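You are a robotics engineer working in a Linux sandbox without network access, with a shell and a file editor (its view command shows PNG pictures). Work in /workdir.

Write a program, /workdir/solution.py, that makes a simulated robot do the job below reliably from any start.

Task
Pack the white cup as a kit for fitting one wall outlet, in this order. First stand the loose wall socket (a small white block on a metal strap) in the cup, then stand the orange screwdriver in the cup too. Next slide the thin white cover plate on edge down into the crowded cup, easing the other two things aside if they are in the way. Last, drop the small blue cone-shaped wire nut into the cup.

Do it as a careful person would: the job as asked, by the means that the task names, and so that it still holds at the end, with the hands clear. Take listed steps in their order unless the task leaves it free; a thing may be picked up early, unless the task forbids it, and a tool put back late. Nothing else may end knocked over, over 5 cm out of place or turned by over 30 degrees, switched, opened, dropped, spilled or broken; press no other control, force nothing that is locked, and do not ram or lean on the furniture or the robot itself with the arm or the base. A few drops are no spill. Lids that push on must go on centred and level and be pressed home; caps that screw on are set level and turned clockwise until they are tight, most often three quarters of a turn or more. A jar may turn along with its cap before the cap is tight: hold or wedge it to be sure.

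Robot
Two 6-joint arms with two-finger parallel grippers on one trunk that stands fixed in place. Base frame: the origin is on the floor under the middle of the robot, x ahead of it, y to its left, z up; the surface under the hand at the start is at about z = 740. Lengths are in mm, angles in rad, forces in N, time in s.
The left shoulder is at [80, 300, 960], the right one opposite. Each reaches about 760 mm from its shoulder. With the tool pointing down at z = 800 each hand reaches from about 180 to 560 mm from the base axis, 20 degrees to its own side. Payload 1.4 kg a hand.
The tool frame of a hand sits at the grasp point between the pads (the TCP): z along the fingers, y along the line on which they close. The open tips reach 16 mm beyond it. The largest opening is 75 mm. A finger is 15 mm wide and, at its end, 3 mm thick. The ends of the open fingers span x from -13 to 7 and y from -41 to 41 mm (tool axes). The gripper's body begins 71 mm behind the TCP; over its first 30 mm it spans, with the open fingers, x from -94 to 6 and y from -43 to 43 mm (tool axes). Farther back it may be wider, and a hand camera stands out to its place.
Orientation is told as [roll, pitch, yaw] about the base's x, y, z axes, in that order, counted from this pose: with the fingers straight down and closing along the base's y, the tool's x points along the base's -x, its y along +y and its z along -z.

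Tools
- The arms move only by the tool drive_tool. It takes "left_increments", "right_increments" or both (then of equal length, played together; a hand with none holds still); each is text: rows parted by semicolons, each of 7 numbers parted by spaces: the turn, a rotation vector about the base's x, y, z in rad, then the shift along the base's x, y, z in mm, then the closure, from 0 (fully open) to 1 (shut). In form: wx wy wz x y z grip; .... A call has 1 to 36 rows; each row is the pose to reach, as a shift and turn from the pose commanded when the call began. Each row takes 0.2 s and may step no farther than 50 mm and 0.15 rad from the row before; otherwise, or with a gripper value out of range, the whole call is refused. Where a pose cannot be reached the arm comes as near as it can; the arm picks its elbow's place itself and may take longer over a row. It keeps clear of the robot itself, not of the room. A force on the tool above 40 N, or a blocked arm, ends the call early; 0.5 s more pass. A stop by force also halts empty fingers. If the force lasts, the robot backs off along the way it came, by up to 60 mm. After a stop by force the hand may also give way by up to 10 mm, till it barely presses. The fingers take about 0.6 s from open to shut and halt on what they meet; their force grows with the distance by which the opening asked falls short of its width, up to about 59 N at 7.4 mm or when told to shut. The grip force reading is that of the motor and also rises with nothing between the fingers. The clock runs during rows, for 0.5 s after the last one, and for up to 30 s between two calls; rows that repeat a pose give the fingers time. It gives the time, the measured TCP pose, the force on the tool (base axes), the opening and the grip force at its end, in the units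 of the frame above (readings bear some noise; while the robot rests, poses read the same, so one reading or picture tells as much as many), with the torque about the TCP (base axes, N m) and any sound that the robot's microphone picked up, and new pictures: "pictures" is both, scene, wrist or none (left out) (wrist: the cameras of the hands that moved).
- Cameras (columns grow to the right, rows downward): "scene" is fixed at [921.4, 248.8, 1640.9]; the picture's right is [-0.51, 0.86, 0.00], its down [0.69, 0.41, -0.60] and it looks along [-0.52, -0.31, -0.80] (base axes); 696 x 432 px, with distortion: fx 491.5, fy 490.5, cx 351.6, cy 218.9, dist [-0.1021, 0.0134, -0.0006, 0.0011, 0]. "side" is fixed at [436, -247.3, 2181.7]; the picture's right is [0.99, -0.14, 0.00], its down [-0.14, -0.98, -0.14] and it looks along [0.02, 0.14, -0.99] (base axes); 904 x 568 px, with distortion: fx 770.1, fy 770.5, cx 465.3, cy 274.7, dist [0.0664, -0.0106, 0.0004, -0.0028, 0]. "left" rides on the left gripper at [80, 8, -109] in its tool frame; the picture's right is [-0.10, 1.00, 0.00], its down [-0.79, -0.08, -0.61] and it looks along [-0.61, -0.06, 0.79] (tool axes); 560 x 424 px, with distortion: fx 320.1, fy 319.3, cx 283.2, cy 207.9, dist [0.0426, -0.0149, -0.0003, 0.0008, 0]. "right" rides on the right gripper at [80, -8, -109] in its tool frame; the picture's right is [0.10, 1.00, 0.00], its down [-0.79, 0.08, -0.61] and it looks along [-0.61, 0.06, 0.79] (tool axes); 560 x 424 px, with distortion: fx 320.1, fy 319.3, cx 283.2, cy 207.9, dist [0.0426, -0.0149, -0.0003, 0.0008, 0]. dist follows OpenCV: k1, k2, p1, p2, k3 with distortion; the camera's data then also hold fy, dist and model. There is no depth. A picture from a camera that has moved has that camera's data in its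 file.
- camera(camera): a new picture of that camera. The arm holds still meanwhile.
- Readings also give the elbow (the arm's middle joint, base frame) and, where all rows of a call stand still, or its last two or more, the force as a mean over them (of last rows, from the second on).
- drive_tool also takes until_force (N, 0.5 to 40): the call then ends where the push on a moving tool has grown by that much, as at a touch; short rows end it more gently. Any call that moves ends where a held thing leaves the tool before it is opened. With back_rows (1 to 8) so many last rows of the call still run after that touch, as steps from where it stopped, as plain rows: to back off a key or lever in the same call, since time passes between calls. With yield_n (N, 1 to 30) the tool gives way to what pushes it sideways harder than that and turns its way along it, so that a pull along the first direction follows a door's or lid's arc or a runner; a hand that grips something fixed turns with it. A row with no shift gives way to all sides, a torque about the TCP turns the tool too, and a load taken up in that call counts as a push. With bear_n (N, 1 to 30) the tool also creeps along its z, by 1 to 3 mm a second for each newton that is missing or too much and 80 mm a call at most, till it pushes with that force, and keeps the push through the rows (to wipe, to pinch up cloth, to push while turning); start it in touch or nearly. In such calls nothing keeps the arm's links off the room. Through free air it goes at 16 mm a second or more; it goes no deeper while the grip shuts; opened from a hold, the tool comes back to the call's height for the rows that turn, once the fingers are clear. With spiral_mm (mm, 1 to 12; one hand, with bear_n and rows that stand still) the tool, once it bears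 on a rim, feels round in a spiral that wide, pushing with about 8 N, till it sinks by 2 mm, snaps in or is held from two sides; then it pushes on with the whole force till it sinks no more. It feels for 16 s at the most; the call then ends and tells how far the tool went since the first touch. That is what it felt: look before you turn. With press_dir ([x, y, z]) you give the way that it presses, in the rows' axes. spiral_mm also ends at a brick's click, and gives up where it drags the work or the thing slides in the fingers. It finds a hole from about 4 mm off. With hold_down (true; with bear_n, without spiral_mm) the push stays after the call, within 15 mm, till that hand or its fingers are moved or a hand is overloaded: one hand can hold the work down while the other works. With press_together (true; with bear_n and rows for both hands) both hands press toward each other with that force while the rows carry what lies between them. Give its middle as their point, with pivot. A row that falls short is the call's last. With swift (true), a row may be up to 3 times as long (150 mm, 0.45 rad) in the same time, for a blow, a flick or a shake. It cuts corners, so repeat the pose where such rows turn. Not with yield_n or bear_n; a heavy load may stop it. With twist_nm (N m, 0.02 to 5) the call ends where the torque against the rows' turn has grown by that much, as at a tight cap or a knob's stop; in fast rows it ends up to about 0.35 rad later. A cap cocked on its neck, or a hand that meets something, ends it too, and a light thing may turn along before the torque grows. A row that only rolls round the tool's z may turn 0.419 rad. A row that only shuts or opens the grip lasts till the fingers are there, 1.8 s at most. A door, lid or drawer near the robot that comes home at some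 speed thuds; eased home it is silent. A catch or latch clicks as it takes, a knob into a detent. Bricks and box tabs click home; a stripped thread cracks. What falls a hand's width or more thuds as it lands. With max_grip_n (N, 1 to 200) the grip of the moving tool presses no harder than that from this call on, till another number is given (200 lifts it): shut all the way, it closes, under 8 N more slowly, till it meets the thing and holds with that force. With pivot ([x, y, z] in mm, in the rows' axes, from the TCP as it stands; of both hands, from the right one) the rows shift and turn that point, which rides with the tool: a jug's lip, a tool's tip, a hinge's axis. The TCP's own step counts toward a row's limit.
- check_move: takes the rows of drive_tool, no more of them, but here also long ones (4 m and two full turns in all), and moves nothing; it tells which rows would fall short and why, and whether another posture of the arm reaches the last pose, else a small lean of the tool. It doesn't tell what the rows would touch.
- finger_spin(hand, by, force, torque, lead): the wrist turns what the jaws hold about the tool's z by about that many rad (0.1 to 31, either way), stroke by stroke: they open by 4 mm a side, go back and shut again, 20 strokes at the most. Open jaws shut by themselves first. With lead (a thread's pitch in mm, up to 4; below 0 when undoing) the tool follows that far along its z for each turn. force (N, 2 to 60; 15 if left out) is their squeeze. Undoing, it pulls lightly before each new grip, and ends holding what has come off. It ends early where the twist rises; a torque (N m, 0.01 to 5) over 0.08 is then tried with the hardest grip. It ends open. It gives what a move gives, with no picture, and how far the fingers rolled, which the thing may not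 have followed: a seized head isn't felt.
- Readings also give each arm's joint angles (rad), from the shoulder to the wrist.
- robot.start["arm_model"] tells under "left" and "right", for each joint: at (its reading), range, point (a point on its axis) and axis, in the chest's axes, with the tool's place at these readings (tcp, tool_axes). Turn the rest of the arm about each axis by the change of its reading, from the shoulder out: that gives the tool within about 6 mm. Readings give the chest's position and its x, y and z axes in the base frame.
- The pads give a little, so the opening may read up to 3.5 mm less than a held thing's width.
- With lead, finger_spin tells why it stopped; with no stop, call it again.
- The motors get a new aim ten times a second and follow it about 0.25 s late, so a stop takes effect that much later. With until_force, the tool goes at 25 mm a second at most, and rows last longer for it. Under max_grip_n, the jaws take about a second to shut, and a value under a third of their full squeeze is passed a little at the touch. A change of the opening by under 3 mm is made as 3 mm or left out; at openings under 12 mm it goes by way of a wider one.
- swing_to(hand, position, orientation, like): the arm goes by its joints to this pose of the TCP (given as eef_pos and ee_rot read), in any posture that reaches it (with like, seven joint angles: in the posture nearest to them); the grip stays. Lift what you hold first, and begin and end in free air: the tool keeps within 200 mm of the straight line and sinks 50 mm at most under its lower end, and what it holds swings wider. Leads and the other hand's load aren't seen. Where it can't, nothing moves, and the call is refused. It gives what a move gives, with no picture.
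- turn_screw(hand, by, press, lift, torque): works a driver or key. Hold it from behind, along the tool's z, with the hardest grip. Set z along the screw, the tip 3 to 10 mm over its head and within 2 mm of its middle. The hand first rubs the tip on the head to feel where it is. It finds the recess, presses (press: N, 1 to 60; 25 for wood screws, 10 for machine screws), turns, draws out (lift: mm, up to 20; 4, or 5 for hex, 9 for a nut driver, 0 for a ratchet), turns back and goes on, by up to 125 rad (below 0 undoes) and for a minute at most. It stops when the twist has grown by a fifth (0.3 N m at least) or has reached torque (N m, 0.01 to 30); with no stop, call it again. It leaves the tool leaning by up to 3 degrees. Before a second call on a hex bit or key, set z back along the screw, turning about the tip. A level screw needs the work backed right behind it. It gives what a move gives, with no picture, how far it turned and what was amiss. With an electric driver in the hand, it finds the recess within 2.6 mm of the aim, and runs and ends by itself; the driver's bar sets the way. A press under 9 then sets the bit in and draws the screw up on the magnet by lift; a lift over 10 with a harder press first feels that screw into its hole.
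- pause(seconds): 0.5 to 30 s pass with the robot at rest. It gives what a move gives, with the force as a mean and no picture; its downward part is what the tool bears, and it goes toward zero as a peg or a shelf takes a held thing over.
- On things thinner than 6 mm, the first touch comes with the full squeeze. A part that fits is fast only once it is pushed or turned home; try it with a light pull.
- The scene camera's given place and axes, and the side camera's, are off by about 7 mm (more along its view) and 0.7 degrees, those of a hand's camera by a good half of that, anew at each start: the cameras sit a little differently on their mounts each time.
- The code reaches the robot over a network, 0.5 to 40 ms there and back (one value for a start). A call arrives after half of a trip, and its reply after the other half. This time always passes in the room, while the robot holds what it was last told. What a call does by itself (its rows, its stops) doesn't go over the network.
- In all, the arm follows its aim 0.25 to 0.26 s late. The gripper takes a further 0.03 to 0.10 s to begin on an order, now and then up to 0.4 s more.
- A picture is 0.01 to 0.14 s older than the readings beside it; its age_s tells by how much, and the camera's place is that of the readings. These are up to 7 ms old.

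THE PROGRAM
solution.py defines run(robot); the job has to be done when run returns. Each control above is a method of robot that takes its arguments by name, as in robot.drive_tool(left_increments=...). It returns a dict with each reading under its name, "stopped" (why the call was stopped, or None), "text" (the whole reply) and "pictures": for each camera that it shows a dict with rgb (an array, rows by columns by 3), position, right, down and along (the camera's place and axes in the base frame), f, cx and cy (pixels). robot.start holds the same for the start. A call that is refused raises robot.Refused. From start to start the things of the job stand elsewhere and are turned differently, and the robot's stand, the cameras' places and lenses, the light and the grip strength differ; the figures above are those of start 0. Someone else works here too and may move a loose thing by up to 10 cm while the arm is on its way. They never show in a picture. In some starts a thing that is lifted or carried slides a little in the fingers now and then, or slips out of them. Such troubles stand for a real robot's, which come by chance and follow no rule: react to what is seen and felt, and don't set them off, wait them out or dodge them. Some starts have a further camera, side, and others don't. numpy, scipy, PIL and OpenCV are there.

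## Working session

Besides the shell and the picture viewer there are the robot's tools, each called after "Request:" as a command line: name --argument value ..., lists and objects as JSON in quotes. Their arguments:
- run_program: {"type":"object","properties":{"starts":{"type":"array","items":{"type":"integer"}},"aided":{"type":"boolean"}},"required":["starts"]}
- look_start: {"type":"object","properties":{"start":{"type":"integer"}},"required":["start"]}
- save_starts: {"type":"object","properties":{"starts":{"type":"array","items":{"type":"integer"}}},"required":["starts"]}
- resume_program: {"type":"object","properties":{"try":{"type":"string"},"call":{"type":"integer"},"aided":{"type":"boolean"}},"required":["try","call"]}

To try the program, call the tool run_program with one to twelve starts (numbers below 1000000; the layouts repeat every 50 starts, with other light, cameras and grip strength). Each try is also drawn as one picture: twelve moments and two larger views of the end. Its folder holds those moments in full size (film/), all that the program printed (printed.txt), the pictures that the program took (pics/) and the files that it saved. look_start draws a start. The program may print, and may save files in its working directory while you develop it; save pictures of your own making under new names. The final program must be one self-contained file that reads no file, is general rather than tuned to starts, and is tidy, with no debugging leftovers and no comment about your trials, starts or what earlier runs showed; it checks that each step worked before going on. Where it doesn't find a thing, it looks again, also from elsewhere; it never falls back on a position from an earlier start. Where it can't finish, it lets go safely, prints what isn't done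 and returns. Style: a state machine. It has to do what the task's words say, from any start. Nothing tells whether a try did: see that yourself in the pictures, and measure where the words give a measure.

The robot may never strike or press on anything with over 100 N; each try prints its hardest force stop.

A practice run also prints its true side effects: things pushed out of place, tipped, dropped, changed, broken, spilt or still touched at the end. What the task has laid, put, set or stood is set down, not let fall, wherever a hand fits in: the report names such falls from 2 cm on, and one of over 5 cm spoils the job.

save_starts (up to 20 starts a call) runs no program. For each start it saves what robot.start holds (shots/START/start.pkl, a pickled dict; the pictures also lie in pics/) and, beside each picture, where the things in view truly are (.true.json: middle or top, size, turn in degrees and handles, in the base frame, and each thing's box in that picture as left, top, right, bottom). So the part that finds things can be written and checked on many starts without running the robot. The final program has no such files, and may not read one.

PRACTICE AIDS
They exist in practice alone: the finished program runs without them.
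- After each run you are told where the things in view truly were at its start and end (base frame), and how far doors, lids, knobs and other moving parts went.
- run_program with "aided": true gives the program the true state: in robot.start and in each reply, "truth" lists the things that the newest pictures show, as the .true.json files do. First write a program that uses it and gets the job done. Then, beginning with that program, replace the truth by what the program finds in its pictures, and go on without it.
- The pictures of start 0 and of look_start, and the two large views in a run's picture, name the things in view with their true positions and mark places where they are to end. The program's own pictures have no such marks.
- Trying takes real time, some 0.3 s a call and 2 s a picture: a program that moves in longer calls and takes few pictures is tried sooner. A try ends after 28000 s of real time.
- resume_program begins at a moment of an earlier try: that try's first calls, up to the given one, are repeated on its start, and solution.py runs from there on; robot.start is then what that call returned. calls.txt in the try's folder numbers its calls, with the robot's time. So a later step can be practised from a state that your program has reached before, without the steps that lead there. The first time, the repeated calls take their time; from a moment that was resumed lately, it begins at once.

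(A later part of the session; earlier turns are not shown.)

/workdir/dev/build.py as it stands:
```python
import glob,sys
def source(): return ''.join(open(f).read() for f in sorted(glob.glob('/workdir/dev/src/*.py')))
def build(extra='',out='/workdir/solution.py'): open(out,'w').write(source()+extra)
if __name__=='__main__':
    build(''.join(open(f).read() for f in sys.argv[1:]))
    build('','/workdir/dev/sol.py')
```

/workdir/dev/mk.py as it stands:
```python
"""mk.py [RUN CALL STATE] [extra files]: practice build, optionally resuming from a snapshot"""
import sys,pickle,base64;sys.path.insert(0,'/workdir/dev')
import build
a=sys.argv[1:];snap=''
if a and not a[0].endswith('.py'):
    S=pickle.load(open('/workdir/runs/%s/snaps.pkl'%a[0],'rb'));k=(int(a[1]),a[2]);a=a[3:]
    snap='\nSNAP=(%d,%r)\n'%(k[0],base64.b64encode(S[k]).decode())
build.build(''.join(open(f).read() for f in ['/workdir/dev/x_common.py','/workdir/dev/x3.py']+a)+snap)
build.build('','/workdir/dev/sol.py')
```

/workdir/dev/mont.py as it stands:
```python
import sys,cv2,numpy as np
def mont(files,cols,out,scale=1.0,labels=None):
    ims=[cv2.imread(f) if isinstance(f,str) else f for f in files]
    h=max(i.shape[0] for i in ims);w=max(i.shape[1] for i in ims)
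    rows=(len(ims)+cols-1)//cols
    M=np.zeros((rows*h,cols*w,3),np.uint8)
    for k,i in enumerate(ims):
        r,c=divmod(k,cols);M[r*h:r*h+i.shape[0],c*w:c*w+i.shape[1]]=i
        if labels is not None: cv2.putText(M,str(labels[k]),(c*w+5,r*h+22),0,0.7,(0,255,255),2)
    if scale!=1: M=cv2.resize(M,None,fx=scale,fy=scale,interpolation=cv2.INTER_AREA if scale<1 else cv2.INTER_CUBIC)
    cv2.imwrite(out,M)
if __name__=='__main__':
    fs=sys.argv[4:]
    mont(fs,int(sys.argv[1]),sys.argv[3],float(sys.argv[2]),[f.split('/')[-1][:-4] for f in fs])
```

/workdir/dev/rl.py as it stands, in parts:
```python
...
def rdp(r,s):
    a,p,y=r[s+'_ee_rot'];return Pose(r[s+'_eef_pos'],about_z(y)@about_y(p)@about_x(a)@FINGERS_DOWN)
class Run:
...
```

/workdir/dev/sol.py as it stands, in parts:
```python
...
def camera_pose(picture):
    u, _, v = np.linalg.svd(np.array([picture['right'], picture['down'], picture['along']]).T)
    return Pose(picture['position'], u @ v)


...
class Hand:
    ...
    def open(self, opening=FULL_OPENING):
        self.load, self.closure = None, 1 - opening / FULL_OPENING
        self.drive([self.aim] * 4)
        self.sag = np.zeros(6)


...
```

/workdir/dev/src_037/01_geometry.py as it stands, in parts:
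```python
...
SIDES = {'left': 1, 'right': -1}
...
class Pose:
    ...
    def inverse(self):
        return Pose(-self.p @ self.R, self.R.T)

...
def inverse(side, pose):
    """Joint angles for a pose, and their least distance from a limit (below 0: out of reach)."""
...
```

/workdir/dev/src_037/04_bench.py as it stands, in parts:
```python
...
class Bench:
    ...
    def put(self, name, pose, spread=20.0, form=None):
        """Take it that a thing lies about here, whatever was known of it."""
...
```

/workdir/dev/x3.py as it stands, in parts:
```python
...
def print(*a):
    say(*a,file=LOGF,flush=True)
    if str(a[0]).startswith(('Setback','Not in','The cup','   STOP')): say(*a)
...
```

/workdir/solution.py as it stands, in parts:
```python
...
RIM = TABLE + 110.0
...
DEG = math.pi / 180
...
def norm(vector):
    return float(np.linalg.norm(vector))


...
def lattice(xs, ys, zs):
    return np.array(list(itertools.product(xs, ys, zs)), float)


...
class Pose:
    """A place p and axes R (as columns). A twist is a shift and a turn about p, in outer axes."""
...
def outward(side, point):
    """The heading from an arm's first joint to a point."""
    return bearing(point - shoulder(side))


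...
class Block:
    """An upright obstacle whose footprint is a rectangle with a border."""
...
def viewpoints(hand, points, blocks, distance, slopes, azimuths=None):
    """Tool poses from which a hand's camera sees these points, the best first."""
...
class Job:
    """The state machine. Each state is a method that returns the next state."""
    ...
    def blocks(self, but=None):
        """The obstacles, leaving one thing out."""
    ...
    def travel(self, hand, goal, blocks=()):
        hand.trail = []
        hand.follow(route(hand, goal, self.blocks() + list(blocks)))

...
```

View /tmp/e2.png

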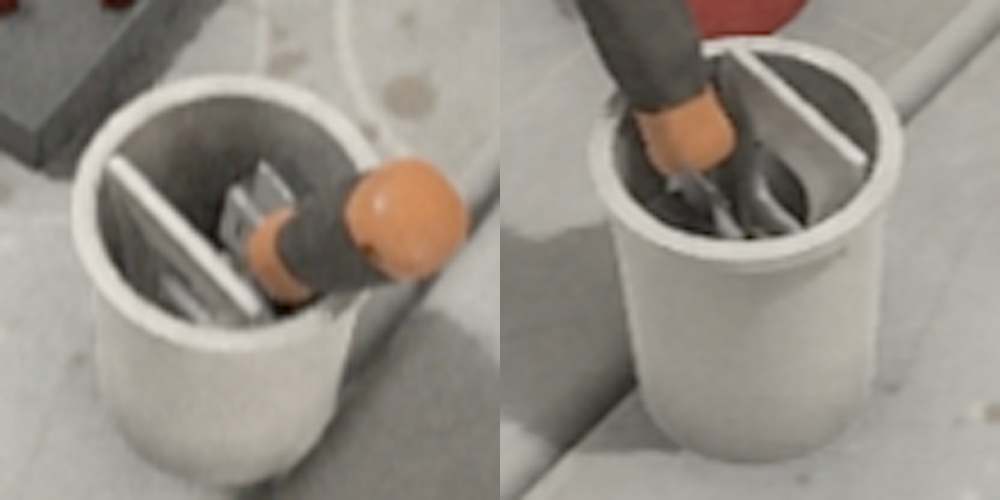

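```bash
cd /workdir; cp solution.py dev/final_039.py; cat > dev/probe.py <<'E'


def run(robot):
    job = Job(robot)
    cup = np.array(CUP_AT + [RIM])
    job.bench.put('cup', Pose(cup))
    hand = job.left
    pts = lattice((-30, 30), (-30, 30), (0, -90)) + cup
    n = 0
    for az in (0, 25, -25):
      for slope in (88, 75):
        for pose in viewpoints(hand, pts, job.blocks() + [Block(Pose(cup), 0, 0, 80, 930)], 300, (slope,), [outward('left', cup) + az * DEG]):
            job.travel(hand, pose, [Block(Pose(cup), 0, 0, 80, 930)])
            r = robot.camera(camera='left')
            print(az, slope, [(t['name'], np.round(t.get('centre', t.get('top')))) for t in r['truth'] if 'nut' in t['name'] and norm(np.array(t.get('centre'))[:2] - cup[:2]) < 150])
            break
E
(cat dev/final_039.py; echo "CUP_AT = [608, 145]"; cat dev/probe.py) > solution.py; grep -n "def put" -A8 dev/src/04_bench.py; grep -n "'cup'" dev/src/02_shapes.py
```

```text
49:    def put(self, name, pose, spread=20.0, form=None):
50-        """Take it that a thing lies about here, whatever was known of it."""
51-        self.forms[name] = form or name
52-        slot = self.slots[name]
53-        self.state[slot] = *pose.p[:2], bearing(pose.R[:, 0])
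54-        self.covariance[slot, :] = self.covariance[:, slot] = 0
55-        self.covariance[slot, slot] = np.array([spread, spread, spread / 50]) ** 2
56-        self.known.add(name)
57-
170:    'cup': Shape(cup_outline, RIM, (49, 49, 122), 0.45, CUP_RIM, 1e-3),
182:FORMS = {'cup': ['cup'], 'socket': ['socket', 'socket on its side', 'socket face down'],
```

Request:
resume_program --try "039_start42" --call 168 --aided true

```text
start 42: the program crashed; ended at 293 s after 0 calls; force stops 0; side effects: none; picture: runs/040_start42/film.png
truly, at the start (base frame, mm): unfitted wall receptacle middle [438.0, 357.0, 752.0], turned 26.0 degrees; cross screwdriver middle [518.0, -203.0, 755.0], turned 65.0 degrees; outlet cover plate middle [391.0, 120.0, 743.0], turned 9.0 degrees; wire nut middle [544.0, 273.0, 752.0], turned -75.0 degrees; pendulum lock middle [539.0, -440.0, 787.0], turned to -0.0 degrees (shut 0.0, open 44.0); laser level switch middle [574.0, -439.0, 841.0], turned to -0.0 degrees (shut 0.0, open 44.0); laser level middle [580.0, -450.0, 787.0], turned -75.0 degrees; brush cup middle [594.0, 144.0, 795.0], turned 77.0 degrees; wire nut middle [654.0, 324.0, 755.0], turned -97.0 degrees; wire nut middle [654.0, 419.0, 755.0], turned -180.0 degrees; wire nut middle [682.0, 292.0, 755.0], turned -87.0 degrees; wire nut middle [682.0, 388.0, 755.0], turned -175.0 degrees; flagging tape middle [460.0, -4.0, 755.0], turned -90.0 degrees; wire nut middle [682.0, 419.0, 755.0], turned -88.0 degrees; wire nut middle [710.0, 261.0, 755.0], turned -171.0 degrees; wire nut middle [710.0, 356.0, 755.0], turned -173.0 degrees
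truly, at the end (base frame, mm): unfitted wall receptacle middle [628.0, 139.0, 795.0], turned -108.0 degrees; cross screwdriver middle [615.0, 127.0, 833.0], turned 74.0 degrees; outlet cover plate middle [596.0, 148.0, 801.0], turned -105.0 degrees; wire nut middle [616.0, 172.0, 774.0], turned 65.0 degrees; laser level switch middle [574.0, -439.0, 841.0], turned to -0.0 degrees (shut 0.0, open 44.0); pendulum lock middle [539.0, -440.0, 787.0], turned to -0.0 degrees (shut 0.0, open 44.0); laser level middle [580.0, -450.0, 787.0], turned -75.0 degrees; stud finder middle [420.0, -630.0, 756.0], turned 70.0 degrees; stud finder switch middle [405.0, -670.0, 778.0], turned to -0.0 degrees (shut 0.0, open 44.0); wire nut middle [654.0, 324.0, 755.0], turned -97.0 degrees; brush cup middle [608.0, 145.0, 795.0], turned 72.0 degrees; wire nut middle [654.0, 419.0, 755.0], turned -180.0 degrees
truly, parts that move: pendulum lock turns from 0 (shut) to 44 (open) degrees: -0 at the start, -0 to -0 on the way, -0 at the end; laser level switch turns from 0 (shut) to 44 (open) degrees: -0 at the start, -0 to -0 on the way, -0 at the end; stud finder switch turns from 0 (shut) to 44 (open) degrees: -0 at the start, -0 to -0 on the way, -0 at the end; voltage pen switch turns from 0 (shut) to 44 (open) degrees: -0 at the start, -0 to -0 on the way, -0 at the end; battery cover turns from 0 (shut) to 110 (open) degrees: -0 at the start, -0 to -0 on the way, -0 at the end; label dial turns from 0 (shut) to 120 (open) degrees: 0 at the start, 0 to 0 on the way, 0 at the end; print button slides from 0 (shut) to 3 (open) mm: -0 at the start, -0 to -0 on the way, -0 at the end
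Traceback (most recent call last):
  File "solution.py", line 2106, in run
    job = Job(robot)
  File "solution.py", line 1477, in __init__
    self.hands = {side: Hand(robot, side, self.bench) for side in SIDES}
                        ~~~~^^^^^^^^^^^^^^^^^^^^^^^^^
  File "solution.py", line 1008, in __init__
    self.picture = robot.start['pictures'][side]
                   ~~~~~~~~~~~~~~~~~~~~~~~^^^^^^
KeyError: 'left'
```

```bash
cd /workdir; python3 dev/mk.py; cat dev/x_common.py; cat dev/x8.py | head -60
```

```text
import re

# ===== practice only =====
import pickle, os
np.set_printoptions(precision=1, suppress=True, linewidth=200)
TN={'wash cup':'cup','brush cup':'cup','unfitted wall receptacle':'socket','cross screwdriver':'screwdriver','outlet cover plate':'plate','wire nut':'nut'}
import io
class PK(pickle.Pickler):
    def persistent_id(s,o): return o.__name__ if isinstance(o,type) and globals().get(o.__name__) is o else None
class UP_(pickle.Unpickler):
    def persistent_load(s,n): return globals()[n]
def dumps(o): f=io.BytesIO();PK(f).dump(o);return f.getvalue()
def loads(b):
    o=UP_(io.BytesIO(b)).load();J=o[1];J.setdefault('misses',0);J.setdefault('lost_at',np.zeros(3))
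    if not hasattr(J['bench'],'forms'): J['bench'].forms={n:n for n in FORMS};J['hints']={}
    if J['pick'] and not hasattr(J['pick'].grip,'form'): J['pick'].grip.form=J['pick'].grip.name;J['pick'].grip.roll=0
    return o
class Spy:
    def __init__(s,robot):
        s.rb=robot;s.start=robot.start;s.Refused=robot.Refused;s.log=[('start',{},robot.start)];s.T={};s.raw={};s.note(robot.start);s.last=robot.start
    def note(s,r):
        for t in r.get('truth') or []:
            if t['name'] not in TN: continue
            c=t.get('centre',t.get('top'));n=TN[t['name']]
            if n=='nut' and 753.5<c[2]<757 and c[0]>590 and c[1]>240 and t.get('tilt',0)<2: continue
            s.raw[n]=t;s.T[n]=Pose([c[0],c[1],RIM if n=='cup' else c[2]],about_z((t['yaw']+(90 if n in('plate','socket') else 0))*DEG))
    def __getattr__(s,k):
        def f(**kw):
            r=getattr(s.rb,k)(**kw);s.log.append((k,kw,r));s.note(r)
            if 'clock' in r: s.last=r
            if r.get('stopped'): print('   STOP',len(s.log)-1,r['stopped'])
            return r
        return f
    def tell(s,tag,*names):
        s.camera(camera='side' if 'side' in s.start['pictures'] else 'scene')
        if not s.raw: return
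        for n in names:
            t=s.raw[n];c=np.array(t.get('centre',t.get('top')))
            print('   T',tag,n,c if n=='cup' else c-np.r_[s.T['cup'].p[:2],0],'yaw',t['yaw'],'tilt',t.get('tilt'),t.get('foot_top_z'))
    snaps={}
    def snap(s,job,k):
        H={n:{a:b for a,b in h.__dict__.items() if a not in('robot','picture')} for n,h in job.hands.items()}
        J={a:b for a,b in job.__dict__.items() if a not in('robot','hands','left','right') and not callable(b)}
        o=job.bench.__dict__.pop('observe',None)
        s.snaps[len(s.log)-1+s.base,k]=dumps((k,J,H,s.T,s.raw,{n:{a:(b.shape if a=='rgb' else b) for a,b in h.picture.items()} for n,h in job.hands.items()},list(s.start['pictures'])))
        if o: job.bench.observe=o
    base=0
    def save(s): pickle.dump(s.log,open('log.pkl','wb'));pickle.dump(s.snaps,open('snaps.pkl','wb'))

SNAP=None
def restore(cls,spy):
    import base64
    spy.base,data=SNAP;k,J,H,spy.T,spy.raw,P,cams=loads(base64.b64decode(data))
    job=cls.__new__(cls);job.__dict__.update(J);job.robot=spy;job.hands={};spy.start=dict(spy.start,pictures=dict.fromkeys(cams))
    for n,d in H.items():
        h=job.hands[n]=Hand.__new__(Hand);h.__dict__.update(d);h.robot=spy;h.picture=dict(P[n],rgb=np.zeros(P[n]['rgb'],np.uint8))
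    job.left,job.right=job.hands['left'],job.hands['right'];job.first=k
    return job

# ---- practice only: let things fall in mid-carry
DROPS={'socket':2,'screwdriver':1,'plate':1,'nut':1};FUSE=(7,19)
_drive=Hand.drive;_rng=[]
def drive(s,aims,**o):
    if not _rng: _rng.append(np.random.default_rng(int(abs(s.robot.start['left_eef_pos'][0]*1000+s.robot.start['right_eef_pos'][1]*10))))
    L=s.load
    if L and DROPS.get(L.name) and not o and sys._getframe(2).f_code.co_name in('travel','move') :
        if not hasattr(L,'fuse'): L.fuse=int(_rng[0].integers(*FUSE)) if s.side=='left' or _rng[0].random()<.6 else 999
        if 0<L.fuse<=len(aims) and sys._getframe(2).f_code.co_name=='travel':
            k=L.fuse;_drive(s,aims[:k]);DROPS[L.name]-=1;s.load=None;s.closure=max(0,1-(L.width+14)/75)
            print('   DROP',L.name,'from',s.pose.p.round())
            _drive(s,(aims[k:k+2]+[s.aim]*2)[:2]);s.closure=1.0;_drive(s,[s.aim]*2);s.aim,s.astray=s.read,True
            s.bench.put(L.name,s.pose@L.pose,60.0)
            raise Trouble(f'the {L.name} was dropped by the test')
        L.fuse-=len(aims)
    return _drive(s,aims,**o)
import sys
Hand.drive=drive
```

Request:
run_program --starts '[40,45]' --aided true

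```text
start 40: the program ran to its end; ended at 379 s after 211 calls; force stops 0; side effects: none; picture: runs/041_start40/film.png
truly, at the start (base frame, mm): unfitted wall receptacle middle [556.0, 185.0, 752.0], turned 52.0 degrees; wash cup top [649.0, -63.0, 744.0], turned 159.0 degrees; cross screwdriver middle [377.0, -385.0, 755.0], turned 33.0 degrees; outlet cover plate middle [504.0, 31.0, 743.0], turned -58.0 degrees; wire nut middle [603.0, 71.0, 752.0], turned -16.0 degrees; pendulum lock middle [539.0, -390.0, 787.0], turned to -0.0 degrees (shut 0.0, open 44.0); laser level switch middle [574.0, -389.0, 841.0], turned to -0.0 degrees (shut 0.0, open 44.0); laser level middle [580.0, -400.0, 787.0], turned -75.0 degrees; flagging tape middle [510.0, -140.0, 755.0], turned -90.0 degrees; wire nut middle [654.0, 374.0, 755.0], turned -97.0 degrees; stud finder middle [420.0, -580.0, 756.0], turned 70.0 degrees; wire nut middle [682.0, 342.0, 755.0], turned -87.0 degrees; wire nut middle [654.0, 469.0, 755.0], turned -180.0 degrees; stud finder switch middle [405.0, -620.0, 778.0], turned to -0.0 degrees (shut 0.0, open 44.0); wire nut middle [710.0, 311.0, 755.0], turned -171.0 degrees; wire nut middle [682.0, 438.0, 755.0], turned -175.0 degrees
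truly, at the end (base frame, mm): unfitted wall receptacle middle [673.0, -76.0, 795.0], turned -127.0 degrees; wash cup top [655.0, -68.0, 744.0], turned 155.0 degrees; cross screwdriver middle [655.0, -86.0, 833.0], turned 61.0 degrees; outlet cover plate middle [644.0, -63.0, 801.0], turned 66.0 degrees; laser level switch middle [574.0, -389.0, 841.0], turned to -0.0 degrees (shut 0.0, open 44.0); pendulum lock middle [539.0, -390.0, 787.0], turned to -0.0 degrees (shut 0.0, open 44.0); stud finder middle [420.0, -580.0, 756.0], turned 70.0 degrees; laser level middle [580.0, -400.0, 787.0], turned -75.0 degrees; stud finder switch middle [405.0, -620.0, 778.0], turned to -0.0 degrees (shut 0.0, open 44.0); flagging tape middle [510.0, -140.0, 755.0], turned -90.0 degrees; electrical box middle [580.0, -580.0, 775.0], turned -40.0 degrees; wire nut middle [654.0, 374.0, 755.0], turned -97.0 degrees; wire nut middle [654.0, 469.0, 755.0], turned -180.0 degrees
truly, parts that move: pendulum lock turns from 0 (shut) to 44 (open) degrees: -0 at the start, -0 to -0 on the way, -0 at the end; laser level switch turns from 0 (shut) to 44 (open) degrees: -0 at the start, -0 to -0 on the way, -0 at the end; stud finder switch turns from 0 (shut) to 44 (open) degrees: -0 at the start, -0 to -0 on the way, -0 at the end; voltage pen switch turns from 0 (shut) to 44 (open) degrees: -0 at the start, -0 to -0 on the way, -0 at the end; print button slides from 0 (shut) to 3 (open) mm: -0 at the start, -0 to -0 on the way, -0 at the end; label dial turns from 0 (shut) to 120 (open) degrees: 0 at the start, 0 to 0 on the way, 0 at the end
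Setback: the socket is not seen where it was
   STOP 33 stopped in row 13 (left hand): the arm was blocked; the commanded pose is now the measured one
Setback: the left arm was stopped: stopped in row 13 (left hand): the arm was blocked; the commanded pose is now the measured one
Setback: the socket is not seen where it was
The cup is packed.

start 45: the program ran to its end; ended at 399 s after 221 calls; force stops 0; side effects: none; picture: runs/041_start45/film.png
truly, at the start (base frame, mm): unfitted wall receptacle middle [399.0, 368.0, 752.0], turned 124.0 degrees; wash cup top [653.0, 92.0, 744.0], turned 156.0 degrees; cross screwdriver middle [419.0, -175.0, 755.0], turned -73.0 degrees; outlet cover plate middle [438.0, 138.0, 743.0], turned 109.0 degrees; wire nut middle [600.0, 351.0, 752.0], turned 108.0 degrees; pendulum lock middle [589.0, -340.0, 787.0], turned to -0.0 degrees (shut 0.0, open 44.0); laser level switch middle [624.0, -339.0, 841.0], turned to -0.0 degrees (shut 0.0, open 44.0); laser level middle [630.0, -350.0, 787.0], turned -75.0 degrees; stud finder middle [470.0, -530.0, 756.0], turned 70.0 degrees; stud finder switch middle [455.0, -570.0, 778.0], turned to -0.0 degrees (shut 0.0, open 44.0); flagging tape middle [510.0, 14.0, 755.0], turned -90.0 degrees; brush cup middle [653.0, 92.0, 795.0], turned 156.0 degrees; electrical box middle [630.0, -530.0, 775.0], turned -40.0 degrees; wire nut middle [704.0, 424.0, 755.0], turned -97.0 degrees; wire nut middle [732.0, 392.0, 755.0], turned -87.0 degrees; wire nut middle [760.0, 361.0, 755.0], turned -171.0 degrees
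truly, at the end (base frame, mm): unfitted wall receptacle middle [685.0, 82.0, 796.0], turned -111.0 degrees; wash cup top [664.0, 90.0, 744.0], turned 159.0 degrees; cross screwdriver middle [678.0, 101.0, 833.0], turned -113.0 degrees; outlet cover plate middle [656.0, 93.0, 801.0], turned -111.0 degrees; stud finder middle [470.0, -530.0, 756.0], turned 70.0 degrees; stud finder switch middle [455.0, -570.0, 778.0], turned to -0.0 degrees (shut 0.0, open 44.0); pendulum lock middle [589.0, -340.0, 787.0], turned to -0.0 degrees (shut 0.0, open 44.0); laser level switch middle [624.0, -339.0, 841.0], turned to -0.0 degrees (shut 0.0, open 44.0); laser level middle [630.0, -350.0, 787.0], turned -75.0 degrees; electrical box middle [630.0, -530.0, 775.0], turned -40.0 degrees
truly, parts that move: pendulum lock turns from 0 (shut) to 44 (open) degrees: -0 at the start, -0 to -0 on the way, -0 at the end; laser level switch turns from 0 (shut) to 44 (open) degrees: -0 at the start, -0 to -0 on the way, -0 at the end; stud finder switch turns from 0 (shut) to 44 (open) degrees: -0 at the start, -0 to -0 on the way, -0 at the end; voltage pen switch turns from 0 (shut) to 44 (open) degrees: -0 at the start, -0 to -0 on the way, -0 at the end; print button slides from 0 (shut) to 3 (open) mm: -0 at the start, -0 to -0 on the way, -0 at the end; label dial turns from 0 (shut) to 120 (open) degrees: 0 at the start, 0 to 0 on the way, 0 at the end
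   STOP 131 stopped in row 5 (left hand): the held thing left the tool; the commanded pose is now the measured one
Setback: the plate slipped out of the left hand
   STOP 148 stopped in row 5 (left hand): the held thing left the tool; the commanded pose is now the measured one
Setback: the plate slipped out of the left hand
The cup is packed.
```

```bash
cd /workdir; cut -c1-200 runs/041_start40/trace.txt | head -48; python3 dev/seq.py 041_start40 26 36 socket nut plate -b | cut -c1-220
```

```text
  0     0s begin socket
  0     0s survey socket
  4     7s find_cup socket
      #6 see cup 0.67/0.85  pre [ -8.    1.1 -23.2] err [4.4 0.2]
      #8 see cup 0.61/1.00  pre [-3.3  5.6  4.4] err [3.3 0.7]
  8    19s locate socket
      #11 see socket 0.77/1.00  pre [ -7.5 -13.    0.7] err [-4.8 -0.9]
      #11 see nut 0.80/1.00  pre [-14.2  -3.9   0. ] err [-5.2  1.2]
 11    26s choose socket
      #11 choose 0.96 ('left', array([3., 0., 8.]), 100) [468.1 190.  752.3]
 11    26s approach socket
      #13 MISS socket 140 ['0.47 socket', '0.42 socket']
Setback: the socket is not seen where it was
 13    29s recover socket
 14    35s locate socket
      #16 see socket 0.75/1.00  pre [ 2.  -3.4 -2.3] err [-4.6 -1.6]
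      #16 see nut 0.81/1.00  pre [-2.3 -3.3  0. ] err [-3.6  0.8]
 16    39s choose socket
      #16 choose 0.96 ('left', array([3., 0., 8.]), 100) [468.1 190.  752.3]
 16    39s approach socket
      #18 MISS socket 140 ['0.46 socket', '0.37 socket']
 18    44s grasp socket
      #24 see socket 0.68/1.00  pre [23.8 -4.2 -2.8] err [11.3 -2.6]
      #30 at grasp off [ -1.7  -2.5 -22.4] z 22.3 [-2.1, -0.4, 9.7]
      #31 gripped 32.4 31.9
 32    62s shift socket
   STOP 33 stopped in row 13 (left hand): the arm was blocked; the commanded pose is now the measured one
Setback: the left arm was stopped: stopped in row 13 (left hand): the arm was blocked; the commanded pose is now the measured one
 33    66s recover socket
 35    71s shift socket
      #41 shifted off [-0.1  1.9  1.4] z -1.4 [1.2, -0.7, -0.2]
 43    84s choose socket
      #43 choose 1.38 ('left', array([-51.,   0.,  13.]), 68) None
 43    84s approach socket
      #45 see socket 0.73/0.54  pre [-29.7 -13.1 -15.6] err [-23.2  -2.8]
 45    91s choose socket
      #45 choose 1.38 ('left', array([-51.,   0.,  13.]), 68) None
 45    91s approach socket
      #47 see socket 0.94/0.73 REJECTED pre [53.6  0.4 17.9] err [-23.2  -2.8]
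      #47 MISS socket 140 ['0.94 socket', '0.47 socket']
Setback: the socket is not seen where it was
 47    93s recover socket
 48   101s locate socket
      #50 see socket 0.80/1.00  pre [24.7  1.1 -3.7] err [-3.1  0.6]
      #50 see nut 0.62/1.00  pre [-7.9  1.2  0. ] err [-6.2  0.5]
 50   104s choose socket
      #50 choose 1.38 ('left', array([-51.,   0.,  13.]), 68) None
 50   104s approach socket
26 53.9s driL cup [649 -63 744] op 60 tcp [556 188 770] f [-4  0  2] | soc [563 183 752] y49 t0 | nut [603  71 752] y-16 t0 | pla [504  31 743] y-58 t0
27 54.6s driL cup [649 -63 744] op 60 tcp [552 188 761] f [1 0 0] | soc [563 183 752] y49 t0 | nut [603  71 752] y-16 t0 | pla [504  31 743] y-58 t0
28 55.3s driL cup [649 -63 744] op 60 tcp [564 187 772] f [-3  1  3] | soc [563 183 752] y49 t0 | nut [603  71 752] y-16 t0 | pla [504  31 743] y-58 t0
29 56.1s driL cup [649 -63 744] op 60 tcp [551 189 750] f [ 7 -1  1] | soc [563 183 752] y49 t0 | nut [603  71 752] y-16 t0 | pla [504  31 743] y-58 t0
30 58.0s driL cup [649 -63 744] op 60 tcp [569 184 782] f [-2  0 10] | soc [563 183 752] y49 t0 | nut [603  71 752] y-16 t0 | pla [504  31 743] y-58 t0
31 60.8s driL cup [649 -63 744] op 32 tcp [559 185 758] f [ 3 -1  4] | soc [558 172 753] y50 t1 | nut [603  71 752] y-16 t0 | pla [504  31 743] y-58 t0
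32 62.5s driL cup [649 -63 744] op 32 tcp [544 191 799] f [-4  0  0] | soc [539 178 789] y50 t2 | nut [603  71 752] y-16 t0 | pla [504  31 743] y-58 t0
33 66.1s driL cup [649 -63 744] op 32 tcp [488 206 828] f [-5  2 -1] | soc [382 207 770] y-30 t11 | nut [603  71 752] y-16 t0 | pla [504  31 743] y-58 t0
34 70.5s driL cup [649 -63 744] op 32 tcp [ 317  361 1011] f [2 0 2] | soc [ 337  370 1024] y105 t20 | nut [603  71 752] y-16 t0 | pla [504  31 743] y-58 t0
35 71.3s swi cup [649 -63 744] | soc [ 325  369 1009] y105 t17 | nut [603  71 752] y-16 t0 | pla [504  31 743] y-58 t0
36 75.6s driL cup [649 -63 744] op 32 tcp [484 207 822] f [-11   2   0] | soc [474 181 819] y-29 t3 | nut [603  71 752] y-16 t0 | pla [504  31 743] y-58 t0
```

View /workdir/runs/039_start40/film.png

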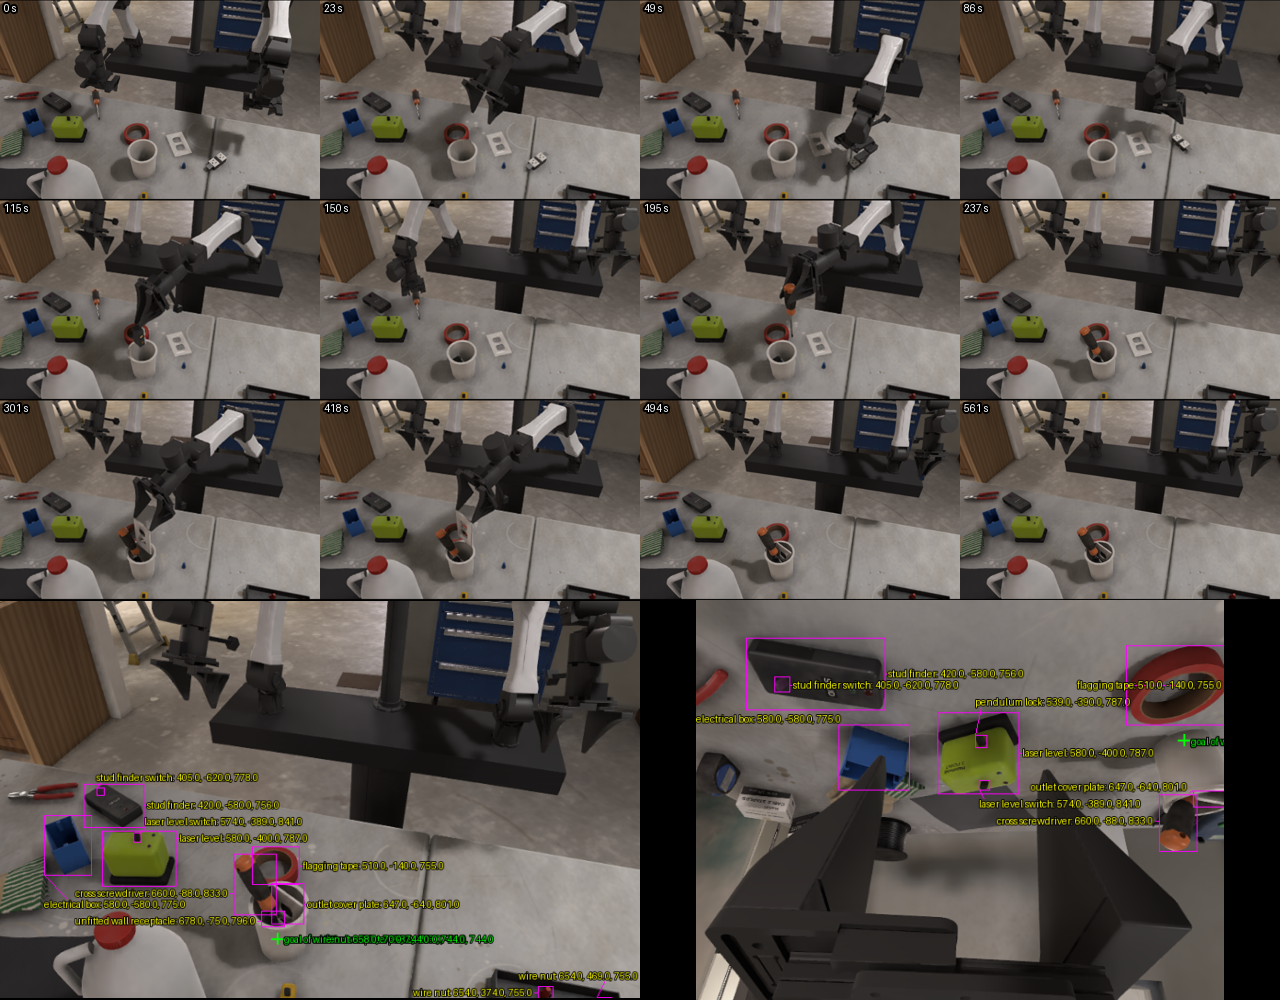

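```bash
cd /workdir; cat > /tmp/p.py <<'E'
exec(open('/workdir/dev/rl.py').read())
np.set_printoptions(precision=3,suppress=True,linewidth=220)
R=Run(sys.argv[1]);a,b=int(sys.argv[2]),int(sys.argv[3])
for i in range(a,b+1):
    k,kw,r=R.L[i]
    if k=='camera': print(i,'camera',kw['camera'],r['pictures'][kw['camera']].get('age_s'));continue
    if 'left_increments' not in kw and k=='drive_tool': continue
    rows=kw.get('left_increments','0 0 0 0 0 0 0').split(';');last=np.array(rows[-1].split(),float)
    print(i,'%.1f'%r['clock'],len(rows),'d',last[3:6].round(1),'q',np.array(r['left_joint angles']),np.round(r['left_eef_pos']),np.round(r['left_ft_force']))
E
python3 /tmp/p.py 041_start40 9 56
```

```text
10 25.5 13 d [ -66.1  196.3 -109.2] q [0.255 0.766 0.    1.401 0.745 1.696 0.51 ] [502. 184. 818.] [ 5. -1. -1.]
11 camera left 0.092
12 28.6 10 d [45.   4.1 -5. ] q [ 0.23   1.314  0.     0.393  1.4    1.492 -0.37 ] [541. 190. 811.] [ 7. -3. -1.]
13 camera left 0.113
14 35.3 25 d [-243.6  169.1  179.4] q [-0.25  -0.237  0.     1.955  1.068  1.573  0.073] [ 305.  359. 1000.] [3. 0. 2.]
15 39.3 16 d [ 165.4 -193.9 -159.5] q [0.326 0.635 0.    1.531 0.756 1.735 0.567] [468. 165. 841.] [-7.  4. -0.]
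16 camera left 0.102
17 43.7 12 d [ 78.6  24.1 -20.2] q [ 0.23   1.323  0.     0.398  1.396  1.494 -0.374] [540. 191. 805.] [ 9. -3. -1.]
18 camera left 0.088
19 47.8 2 d [  2.9  -0.7 -19.6] q [ 0.23   1.255  0.     0.531  1.251  1.491 -0.377] [555. 187. 805.] [ 7. -2. -0.]
20 48.5 1 d [ -4.1   1.7 -14.4] q [ 0.23   1.232  0.     0.571  1.211  1.499 -0.379] [558. 187. 805.] [-12.   3.   5.]
21 49.3 1 d [-3.9 -0.7 -2.9] q [ 0.23   1.3    0.     0.529  1.281  1.496 -0.374] [540. 191. 784.] [ 9. -2.  1.]
22 50.0 1 d [ 7.6 -2.2 14. ] q [ 0.23   1.304  0.     0.511  1.276  1.487 -0.374] [546. 188. 786.] [-1. -0. -0.]
23 50.8 1 d [ 8.3 -0.8  6.2] q [ 0.23   1.251  0.     0.565  1.218  1.489 -0.379] [555. 187. 798.] [ 1. -1. -2.]
24 camera left 0.103
25 53.1 5 d [ -7.5   2.6 -53.9] q [ 0.227  1.475  0.     0.365  1.311  1.471 -0.422] [540. 190. 737.] [-0. -0. -1.]
26 53.9 1 d [-0.5  1.8 11.5] q [ 0.225  1.443  0.     0.29   1.347  1.473 -0.431] [556. 188. 770.] [-4. -0.  2.]
27 54.6 1 d [ 3.1 -3.4 -0.6] q [ 0.227  1.463  0.     0.288  1.347  1.473 -0.429] [552. 188. 761.] [ 1. -0.  0.]
28 55.3 1 d [ 2.3  2.4 -0. ] q [ 0.225  1.433  0.     0.3    1.311  1.473 -0.429] [564. 187. 772.] [-3.  1.  3.]
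29 56.1 1 d [ -8.4  -0.7 -12.2] q [ 0.227  1.442  0.     0.375  1.288  1.473 -0.426] [551. 189. 750.] [ 7. -1.  1.]
30 58.0 7 d [ 6.7 -1.5  0.9] q [ 0.229  1.433  0.     0.26   1.325  1.475 -0.424] [569. 184. 782.] [-2. -0. 10.]
31 60.8 6 d [0. 0. 0.] q [ 0.23   1.468  0.     0.286  1.318  1.471 -0.422] [559. 185. 758.] [ 3. -1.  4.]
32 62.5 6 d [-7.3  4.4 57.6] q [ 0.223  1.367  0.     0.333  1.412  1.471 -0.424] [544. 191. 799.] [-4. -0.  0.]
33 66.1 13 d [-59.5  11.2  22.7] q [ 0.251  0.754  0.     1.375  1.059  1.408 -1.794] [488. 206. 828.] [-5.  2. -1.]
34 70.5 19 d [-175.8  156.2  178.4] q [-0.244 -0.239  0.     1.923  1.042  1.567  0.058] [ 317.  361. 1011.] [2. 0. 2.]
35 71.3 1 d [0. 0. 0.] q [-0.255 -0.237  0.     1.96   1.058  1.56   0.056] [306. 360. 998.] [-2. -2. -2.]
36 75.6 19 d [ 181.2 -155.3 -176.6] q [ 0.251  0.784  0.     1.349  1.098  1.407 -1.794] [484. 207. 822.] [-11.   2.  -0.]
37 77.0 4 d [ -1.3   0.4 -48.4] q [ 0.255  0.857  0.     1.414  0.955  1.408 -1.796] [484. 205. 776.] [-1.  1.  1.]
38 77.7 1 d [-7.9  3.8 -4.6] q [ 0.251  0.864  0.     1.421  0.967  1.405 -1.796] [479. 208. 772.] [ 3. -0.  0.]
39 78.4 1 d [-5.7 -1.3 -0.3] q [ 0.253  0.869  0.     1.421  0.991  1.401 -1.805] [472. 209. 770.] [ 4. -1. -0.]
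40 79.8 4 d [  1.3   0.5 -17.1] q [ 0.253  0.897  0.     1.429  0.949  1.401 -1.805] [473. 208. 756.] [-1.  0.  2.]
41 80.5 1 d [ 4.  -1.   7.3] q [ 0.253  0.897  0.     1.429  0.946  1.401 -1.808] [474. 207. 756.] [ 1. -1. -0.]
42 82.0 4 d [0. 0. 0.] q [ 0.251  0.897  0.     1.429  0.948  1.398 -1.808] [474. 207. 756.] [-1.  0. -1.]
43 83.6 5 d [ 1.6  6.4 67.1] q [ 0.244  0.798  0.     1.356  1.129  1.403 -1.81 ] [474. 212. 816.] [-0. -1. -2.]
44 91.0 34 d [33.  19.9 -0.3] q [-0.052  1.265  0.     0.583  1.545  1.241  1.004] [510. 235. 823.] [9. 2. 0.]
45 camera left 0.107
46 93.4 5 d [-38.8 -11.3   8.6] q [-0.03   1.031  0.     1.037  1.361  1.243  1.023] [469. 223. 828.] [-6.  0. -2.]
47 camera left 0.087
48 100.9 22 d [-169.   139.4  165.4] q [-0.253 -0.253  0.     1.972  1.051  1.566  0.07 ] [304. 359. 999.] [ 2. -1.  1.]
49 104.2 13 d [  85.  -167.8 -168.4] q [0.3   0.222 0.    2.217 0.258 1.553 0.044] [389. 193. 834.] [ 0. -0.  2.]
50 camera left 0.106
51 109.7 18 d [104.   33.1  -3.3] q [-0.033  1.173  0.     0.733  1.51   1.25   1.016] [495. 226. 833.] [4. 0. 1.]
52 camera left 0.093
53 112.3 4 d [ -3.9  -1.2 -29.9] q [-0.031  1.192  0.     0.824  1.414  1.25   1.018] [490. 226. 802.] [2. 0. 0.]
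54 camera left 0.082
55 114.0 3 d [  6.6  -0.2 -19. ] q [-0.031  1.283  0.     0.724  1.443  1.244  1.019] [495. 225. 784.] [-2. -1.  2.]
56 114.7 1 d [ 1.  -0.9 -2.6] q [-0.031  1.314  0.     0.681  1.461  1.23   1.018] [497. 223. 780.] [3. 0. 0.]
```

```bash
cd /workdir; sed -n 138,210p dev/src/01_geometry.py; cat > /tmp/osc.py <<'E'
exec(open('/workdir/dev/rl.py').read())
import glob,os
out=[]
for d in sorted(glob.glob('/workdir/runs/0[234]*_start*')):
    n=os.path.basename(d)
    if not os.path.exists(d+'/log.pkl') or n[:3] not in ('027','028','031','035','037','038','041'): continue
    L=pickle.load(open(d+'/log.pkl','rb'));r0=L[0][2]
    if 'left' not in r0['pictures']: continue
    mount={s:rdp(r0,s).inverse()@camera_pose(r0['pictures'][s]) for s in SIDES}
    for i in range(2,len(L)):
        k,kw,r=L[i]
        if k=='camera' and kw['camera'] in SIDES and L[i-1][0]=='drive_tool' and kw['camera']+'_increments' in L[i-1][1]:
            s=kw['camera'];p=(camera_pose(r['pictures'][s])@mount[s].inverse()).p;q=L[i-1][2]
            out.append((n,i,s,q[s+'_joint angles'][3],q[s+'_joint angles'][1],norm(p-np.array(q[s+'_eef_pos']))))
pickle.dump(out,open('/tmp/osc.pkl','wb'))
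A=np.array([o[3:] for o in out])
for lo in np.arange(.2,2.4,.1):
    m=(A[:,0]>=lo)&(A[:,0]<lo+.1)
    if m.any(): print('%.1f n %4d med %.2f p90 %.2f max %.2f'%(lo,m.sum(),*np.percentile(A[m,2],[50,90,100])))
for o in sorted(out,key=lambda o:-o[5])[:25]: print(o)
E
python3 /tmp/osc.py
```

```text
    return about_z(yaw) @ about_y(-pitch) @ FINGERS_DOWN


# ---------------------------------------------------------------------------------- kinematics

JOINT_RANGE = np.array([[-2.583, 3.019], [-1.536, 2.059], [0.035, 3.054],
                        [-1.536, 1.536], [0.035, 3.107], [-2.059, 2.059]])
UPPER_ARM = 264.0
FOREARM = math.hypot(245, 60)
FOREARM_BEND = math.atan2(60, 245)
SQUARE_POSTURE = np.array([0, 0, math.pi / 2, 0, math.pi / 2, 0])
SQUARE_AXES = np.array([[0.0, 0, 1], [0, 1, 0], [-1, 0, 0]])


def shoulder(side):
    return np.array([60.0, 300.0 * SIDES[side], 919.0])


def outward(side, point):
    """The heading from an arm's first joint to a point."""
    return bearing(point - shoulder(side))


def forward(side, joints):
    """The tool's pose at these joint angles, with each joint's place and axis."""
    s = SIDES[side]
    points = np.array([[60, 0, 919], [80, 0, 960], [80, 0, 1224], [325, 0, 1284], [399, 0, 1284],
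                       [434.3, 0, 1284], [565.3, 0, 1240]]) + [0, 300 * s, 0]
    axes = np.array([[0, 0, -s], [0, 1, 0], [0, 1, 0], [0, 1, 0], [0, 0, -s], [-s, 0, 0]], float)
    tool = SQUARE_AXES
    for i, change in enumerate(joints - SQUARE_POSTURE):
        rotation = turn(axes[i] * change)
        points[i + 1:] = (points[i + 1:] - points[i]) @ rotation.T + points[i]
        axes[i + 1:] = axes[i + 1:] @ rotation.T
        tool = rotation @ tool
    return Pose(points[6], tool), points[:6], axes


def inverse(side, pose):
    """Joint angles for a pose, and their least distance from a limit (below 0: out of reach)."""
    s = SIDES[side]
    wrist = pose @ [-44, 0, -166.3] - shoulder(side)
    azimuth = bearing(wrist)
    local = about_z(-azimuth) @ pose.R
    pitch = math.atan2(-local[2, 2], local[0, 2])
    yaw = math.asin(max(-1.0, min(1.0, local[1, 2])))
    out = math.hypot(wrist[0], wrist[1]) - 20 - 74 * math.cos(pitch)
    up = wrist[2] - 41 + 74 * math.sin(pitch)
    cosine = (out * out + up * up - UPPER_ARM ** 2 - FOREARM ** 2) / (2 * UPPER_ARM * FOREARM)
    elbow = math.acos(max(-1.0, min(1.0, cosine)))
    lift = math.atan2(up, out) + math.atan2(FOREARM * math.sin(elbow),
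                                            UPPER_ARM + FOREARM * math.cos(elbow))
    bend = math.remainder(pitch + lift - elbow - FOREARM_BEND, 2 * math.pi)
    rest = (about_y(pitch) @ about_z(yaw) @ SQUARE_AXES).T @ local
    joints = np.array([-s * azimuth, math.pi / 2 - lift, elbow + FOREARM_BEND, bend,
                       math.pi / 2 - s * yaw, -s * bearing(rest[:, 0])])
    if abs(cosine) > 1:
        return joints, 1 - abs(cosine)
    return joints, min(elbow / 2, (joints - JOINT_RANGE[:, 0]).min(),
                       (JOINT_RANGE[:, 1] - joints).min())


def jacobian(tool, points, axes):
    return np.vstack([np.cross(axes, tool.p - points).T, axes.T])


def droop(tool, points, axes):
    """How far each joint gives under the arm's weight, up to a common factor."""
    weights = [((points[1] + points[2]) / 2, 1.2), ((points[2] + points[3]) / 2, 1.0),
               (points[4], 0.45), (points[5], 0.35), (tool @ [-20, 0, -70], 0.7)]
    torques = [sum(np.cross(at - points[j], -UP * mass) for at, mass in weights[j - 1:]) @ axes[j]
               for j in range(1, 6)]
    return np.r_[0, torques] * [0, 1, 1, 4, 4, 4] * 0.00981 * DEG
0.3 n    4 med 1.39 p90 2.27 max 2.64
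0.4 n    1 med 1.04 p90 1.04 max 1.04
0.5 n    9 med 1.21 p90 1.72 max 1.81
0.6 n   19 med 0.79 p90 1.64 max 2.48
0.7 n   32 med 1.07 p90 1.97 max 2.27
0.8 n   39 med 1.28 p90 1.94 max 2.81
0.9 n   73 med 1.45 p90 2.35 max 2.95
1.0 n   61 med 1.12 p90 1.96 max 2.61
1.1 n  102 med 1.09 p90 2.10 max 2.87
1.2 n  108 med 1.03 p90 2.16 max 3.14
1.3 n  154 med 1.18 p90 1.85 max 2.78
1.4 n  129 med 1.04 p90 1.88 max 2.90
1.5 n  177 med 1.09 p90 1.90 max 2.73
1.6 n  156 med 1.06 p90 1.66 max 2.88
1.7 n  190 med 0.82 p90 1.69 max 2.92
1.8 n  187 med 0.82 p90 1.51 max 3.10
1.9 n  158 med 0.95 p90 1.59 max 2.48
2.0 n  136 med 0.81 p90 1.61 max 2.70
2.1 n   83 med 0.73 p90 1.67 max 2.21
2.2 n  106 med 0.69 p90 1.45 max 2.17
2.3 n   54 med 0.67 p90 1.23 max 2.91
('038_start3020', 76, 'left', 2.693, -0.155, 3.5618310783323452)
('041_start40', 100, 'left', 2.56, 0.248, 3.5349381746660877)
('035_start1007', 59, 'left', 2.608, -0.065, 3.4064116754372304)
('035_start1001', 75, 'left', 2.66, -0.344, 3.4057798748459867)
('041_start40', 102, 'left', 2.623, 0.178, 3.396486895135969)
('035_start1007', 57, 'left', 2.606, 0.005, 3.3447668691679966)
('038_start3026', 79, 'left', 2.599, -0.19, 3.2242814920666993)
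('037_start2012', 75, 'left', 2.649, -0.178, 3.190059352153745)
('038_start3020', 79, 'left', 2.683, -0.166, 3.1752110907203215)
('037_start2012', 73, 'left', 2.658, -0.066, 3.1687387590830847)
('038_start3026', 77, 'left', 2.621, -0.079, 3.1667839157878768)
('041_start40', 133, 'left', 1.22, 0.942, 3.137499018358898)
('038_start3011', 55, 'left', 2.775, -0.291, 3.131559393269916)
('027_start8', 61, 'left', 2.608, -0.215, 3.1313142388550967)
('035_start1001', 79, 'left', 2.592, -0.284, 3.106216349125542)
('038_start3014', 70, 'right', 1.876, 0.585, 3.100693279088532)
('038_start3011', 58, 'left', 2.733, -0.328, 3.046548945469293)
('027_start8', 58, 'left', 2.63, -0.307, 3.0422590382009314)
('038_start3014', 79, 'left', 2.506, -0.354, 3.020448204766856)
('027_start2', 75, 'left', 2.655, -0.354, 3.0047233583466313)
('037_start2009', 66, 'left', 2.534, -0.415, 2.9635709043364806)
('037_start2018', 101, 'right', 0.965, 1.096, 2.946927785696794)
('028_start21', 58, 'left', 2.705, -0.155, 2.9246424678524128)
('027_start12', 13, 'left', 2.45, 0.243, 2.9224986267919895)
('041_start45', 62, 'right', 1.728, 0.672, 2.9177578151726924)
```

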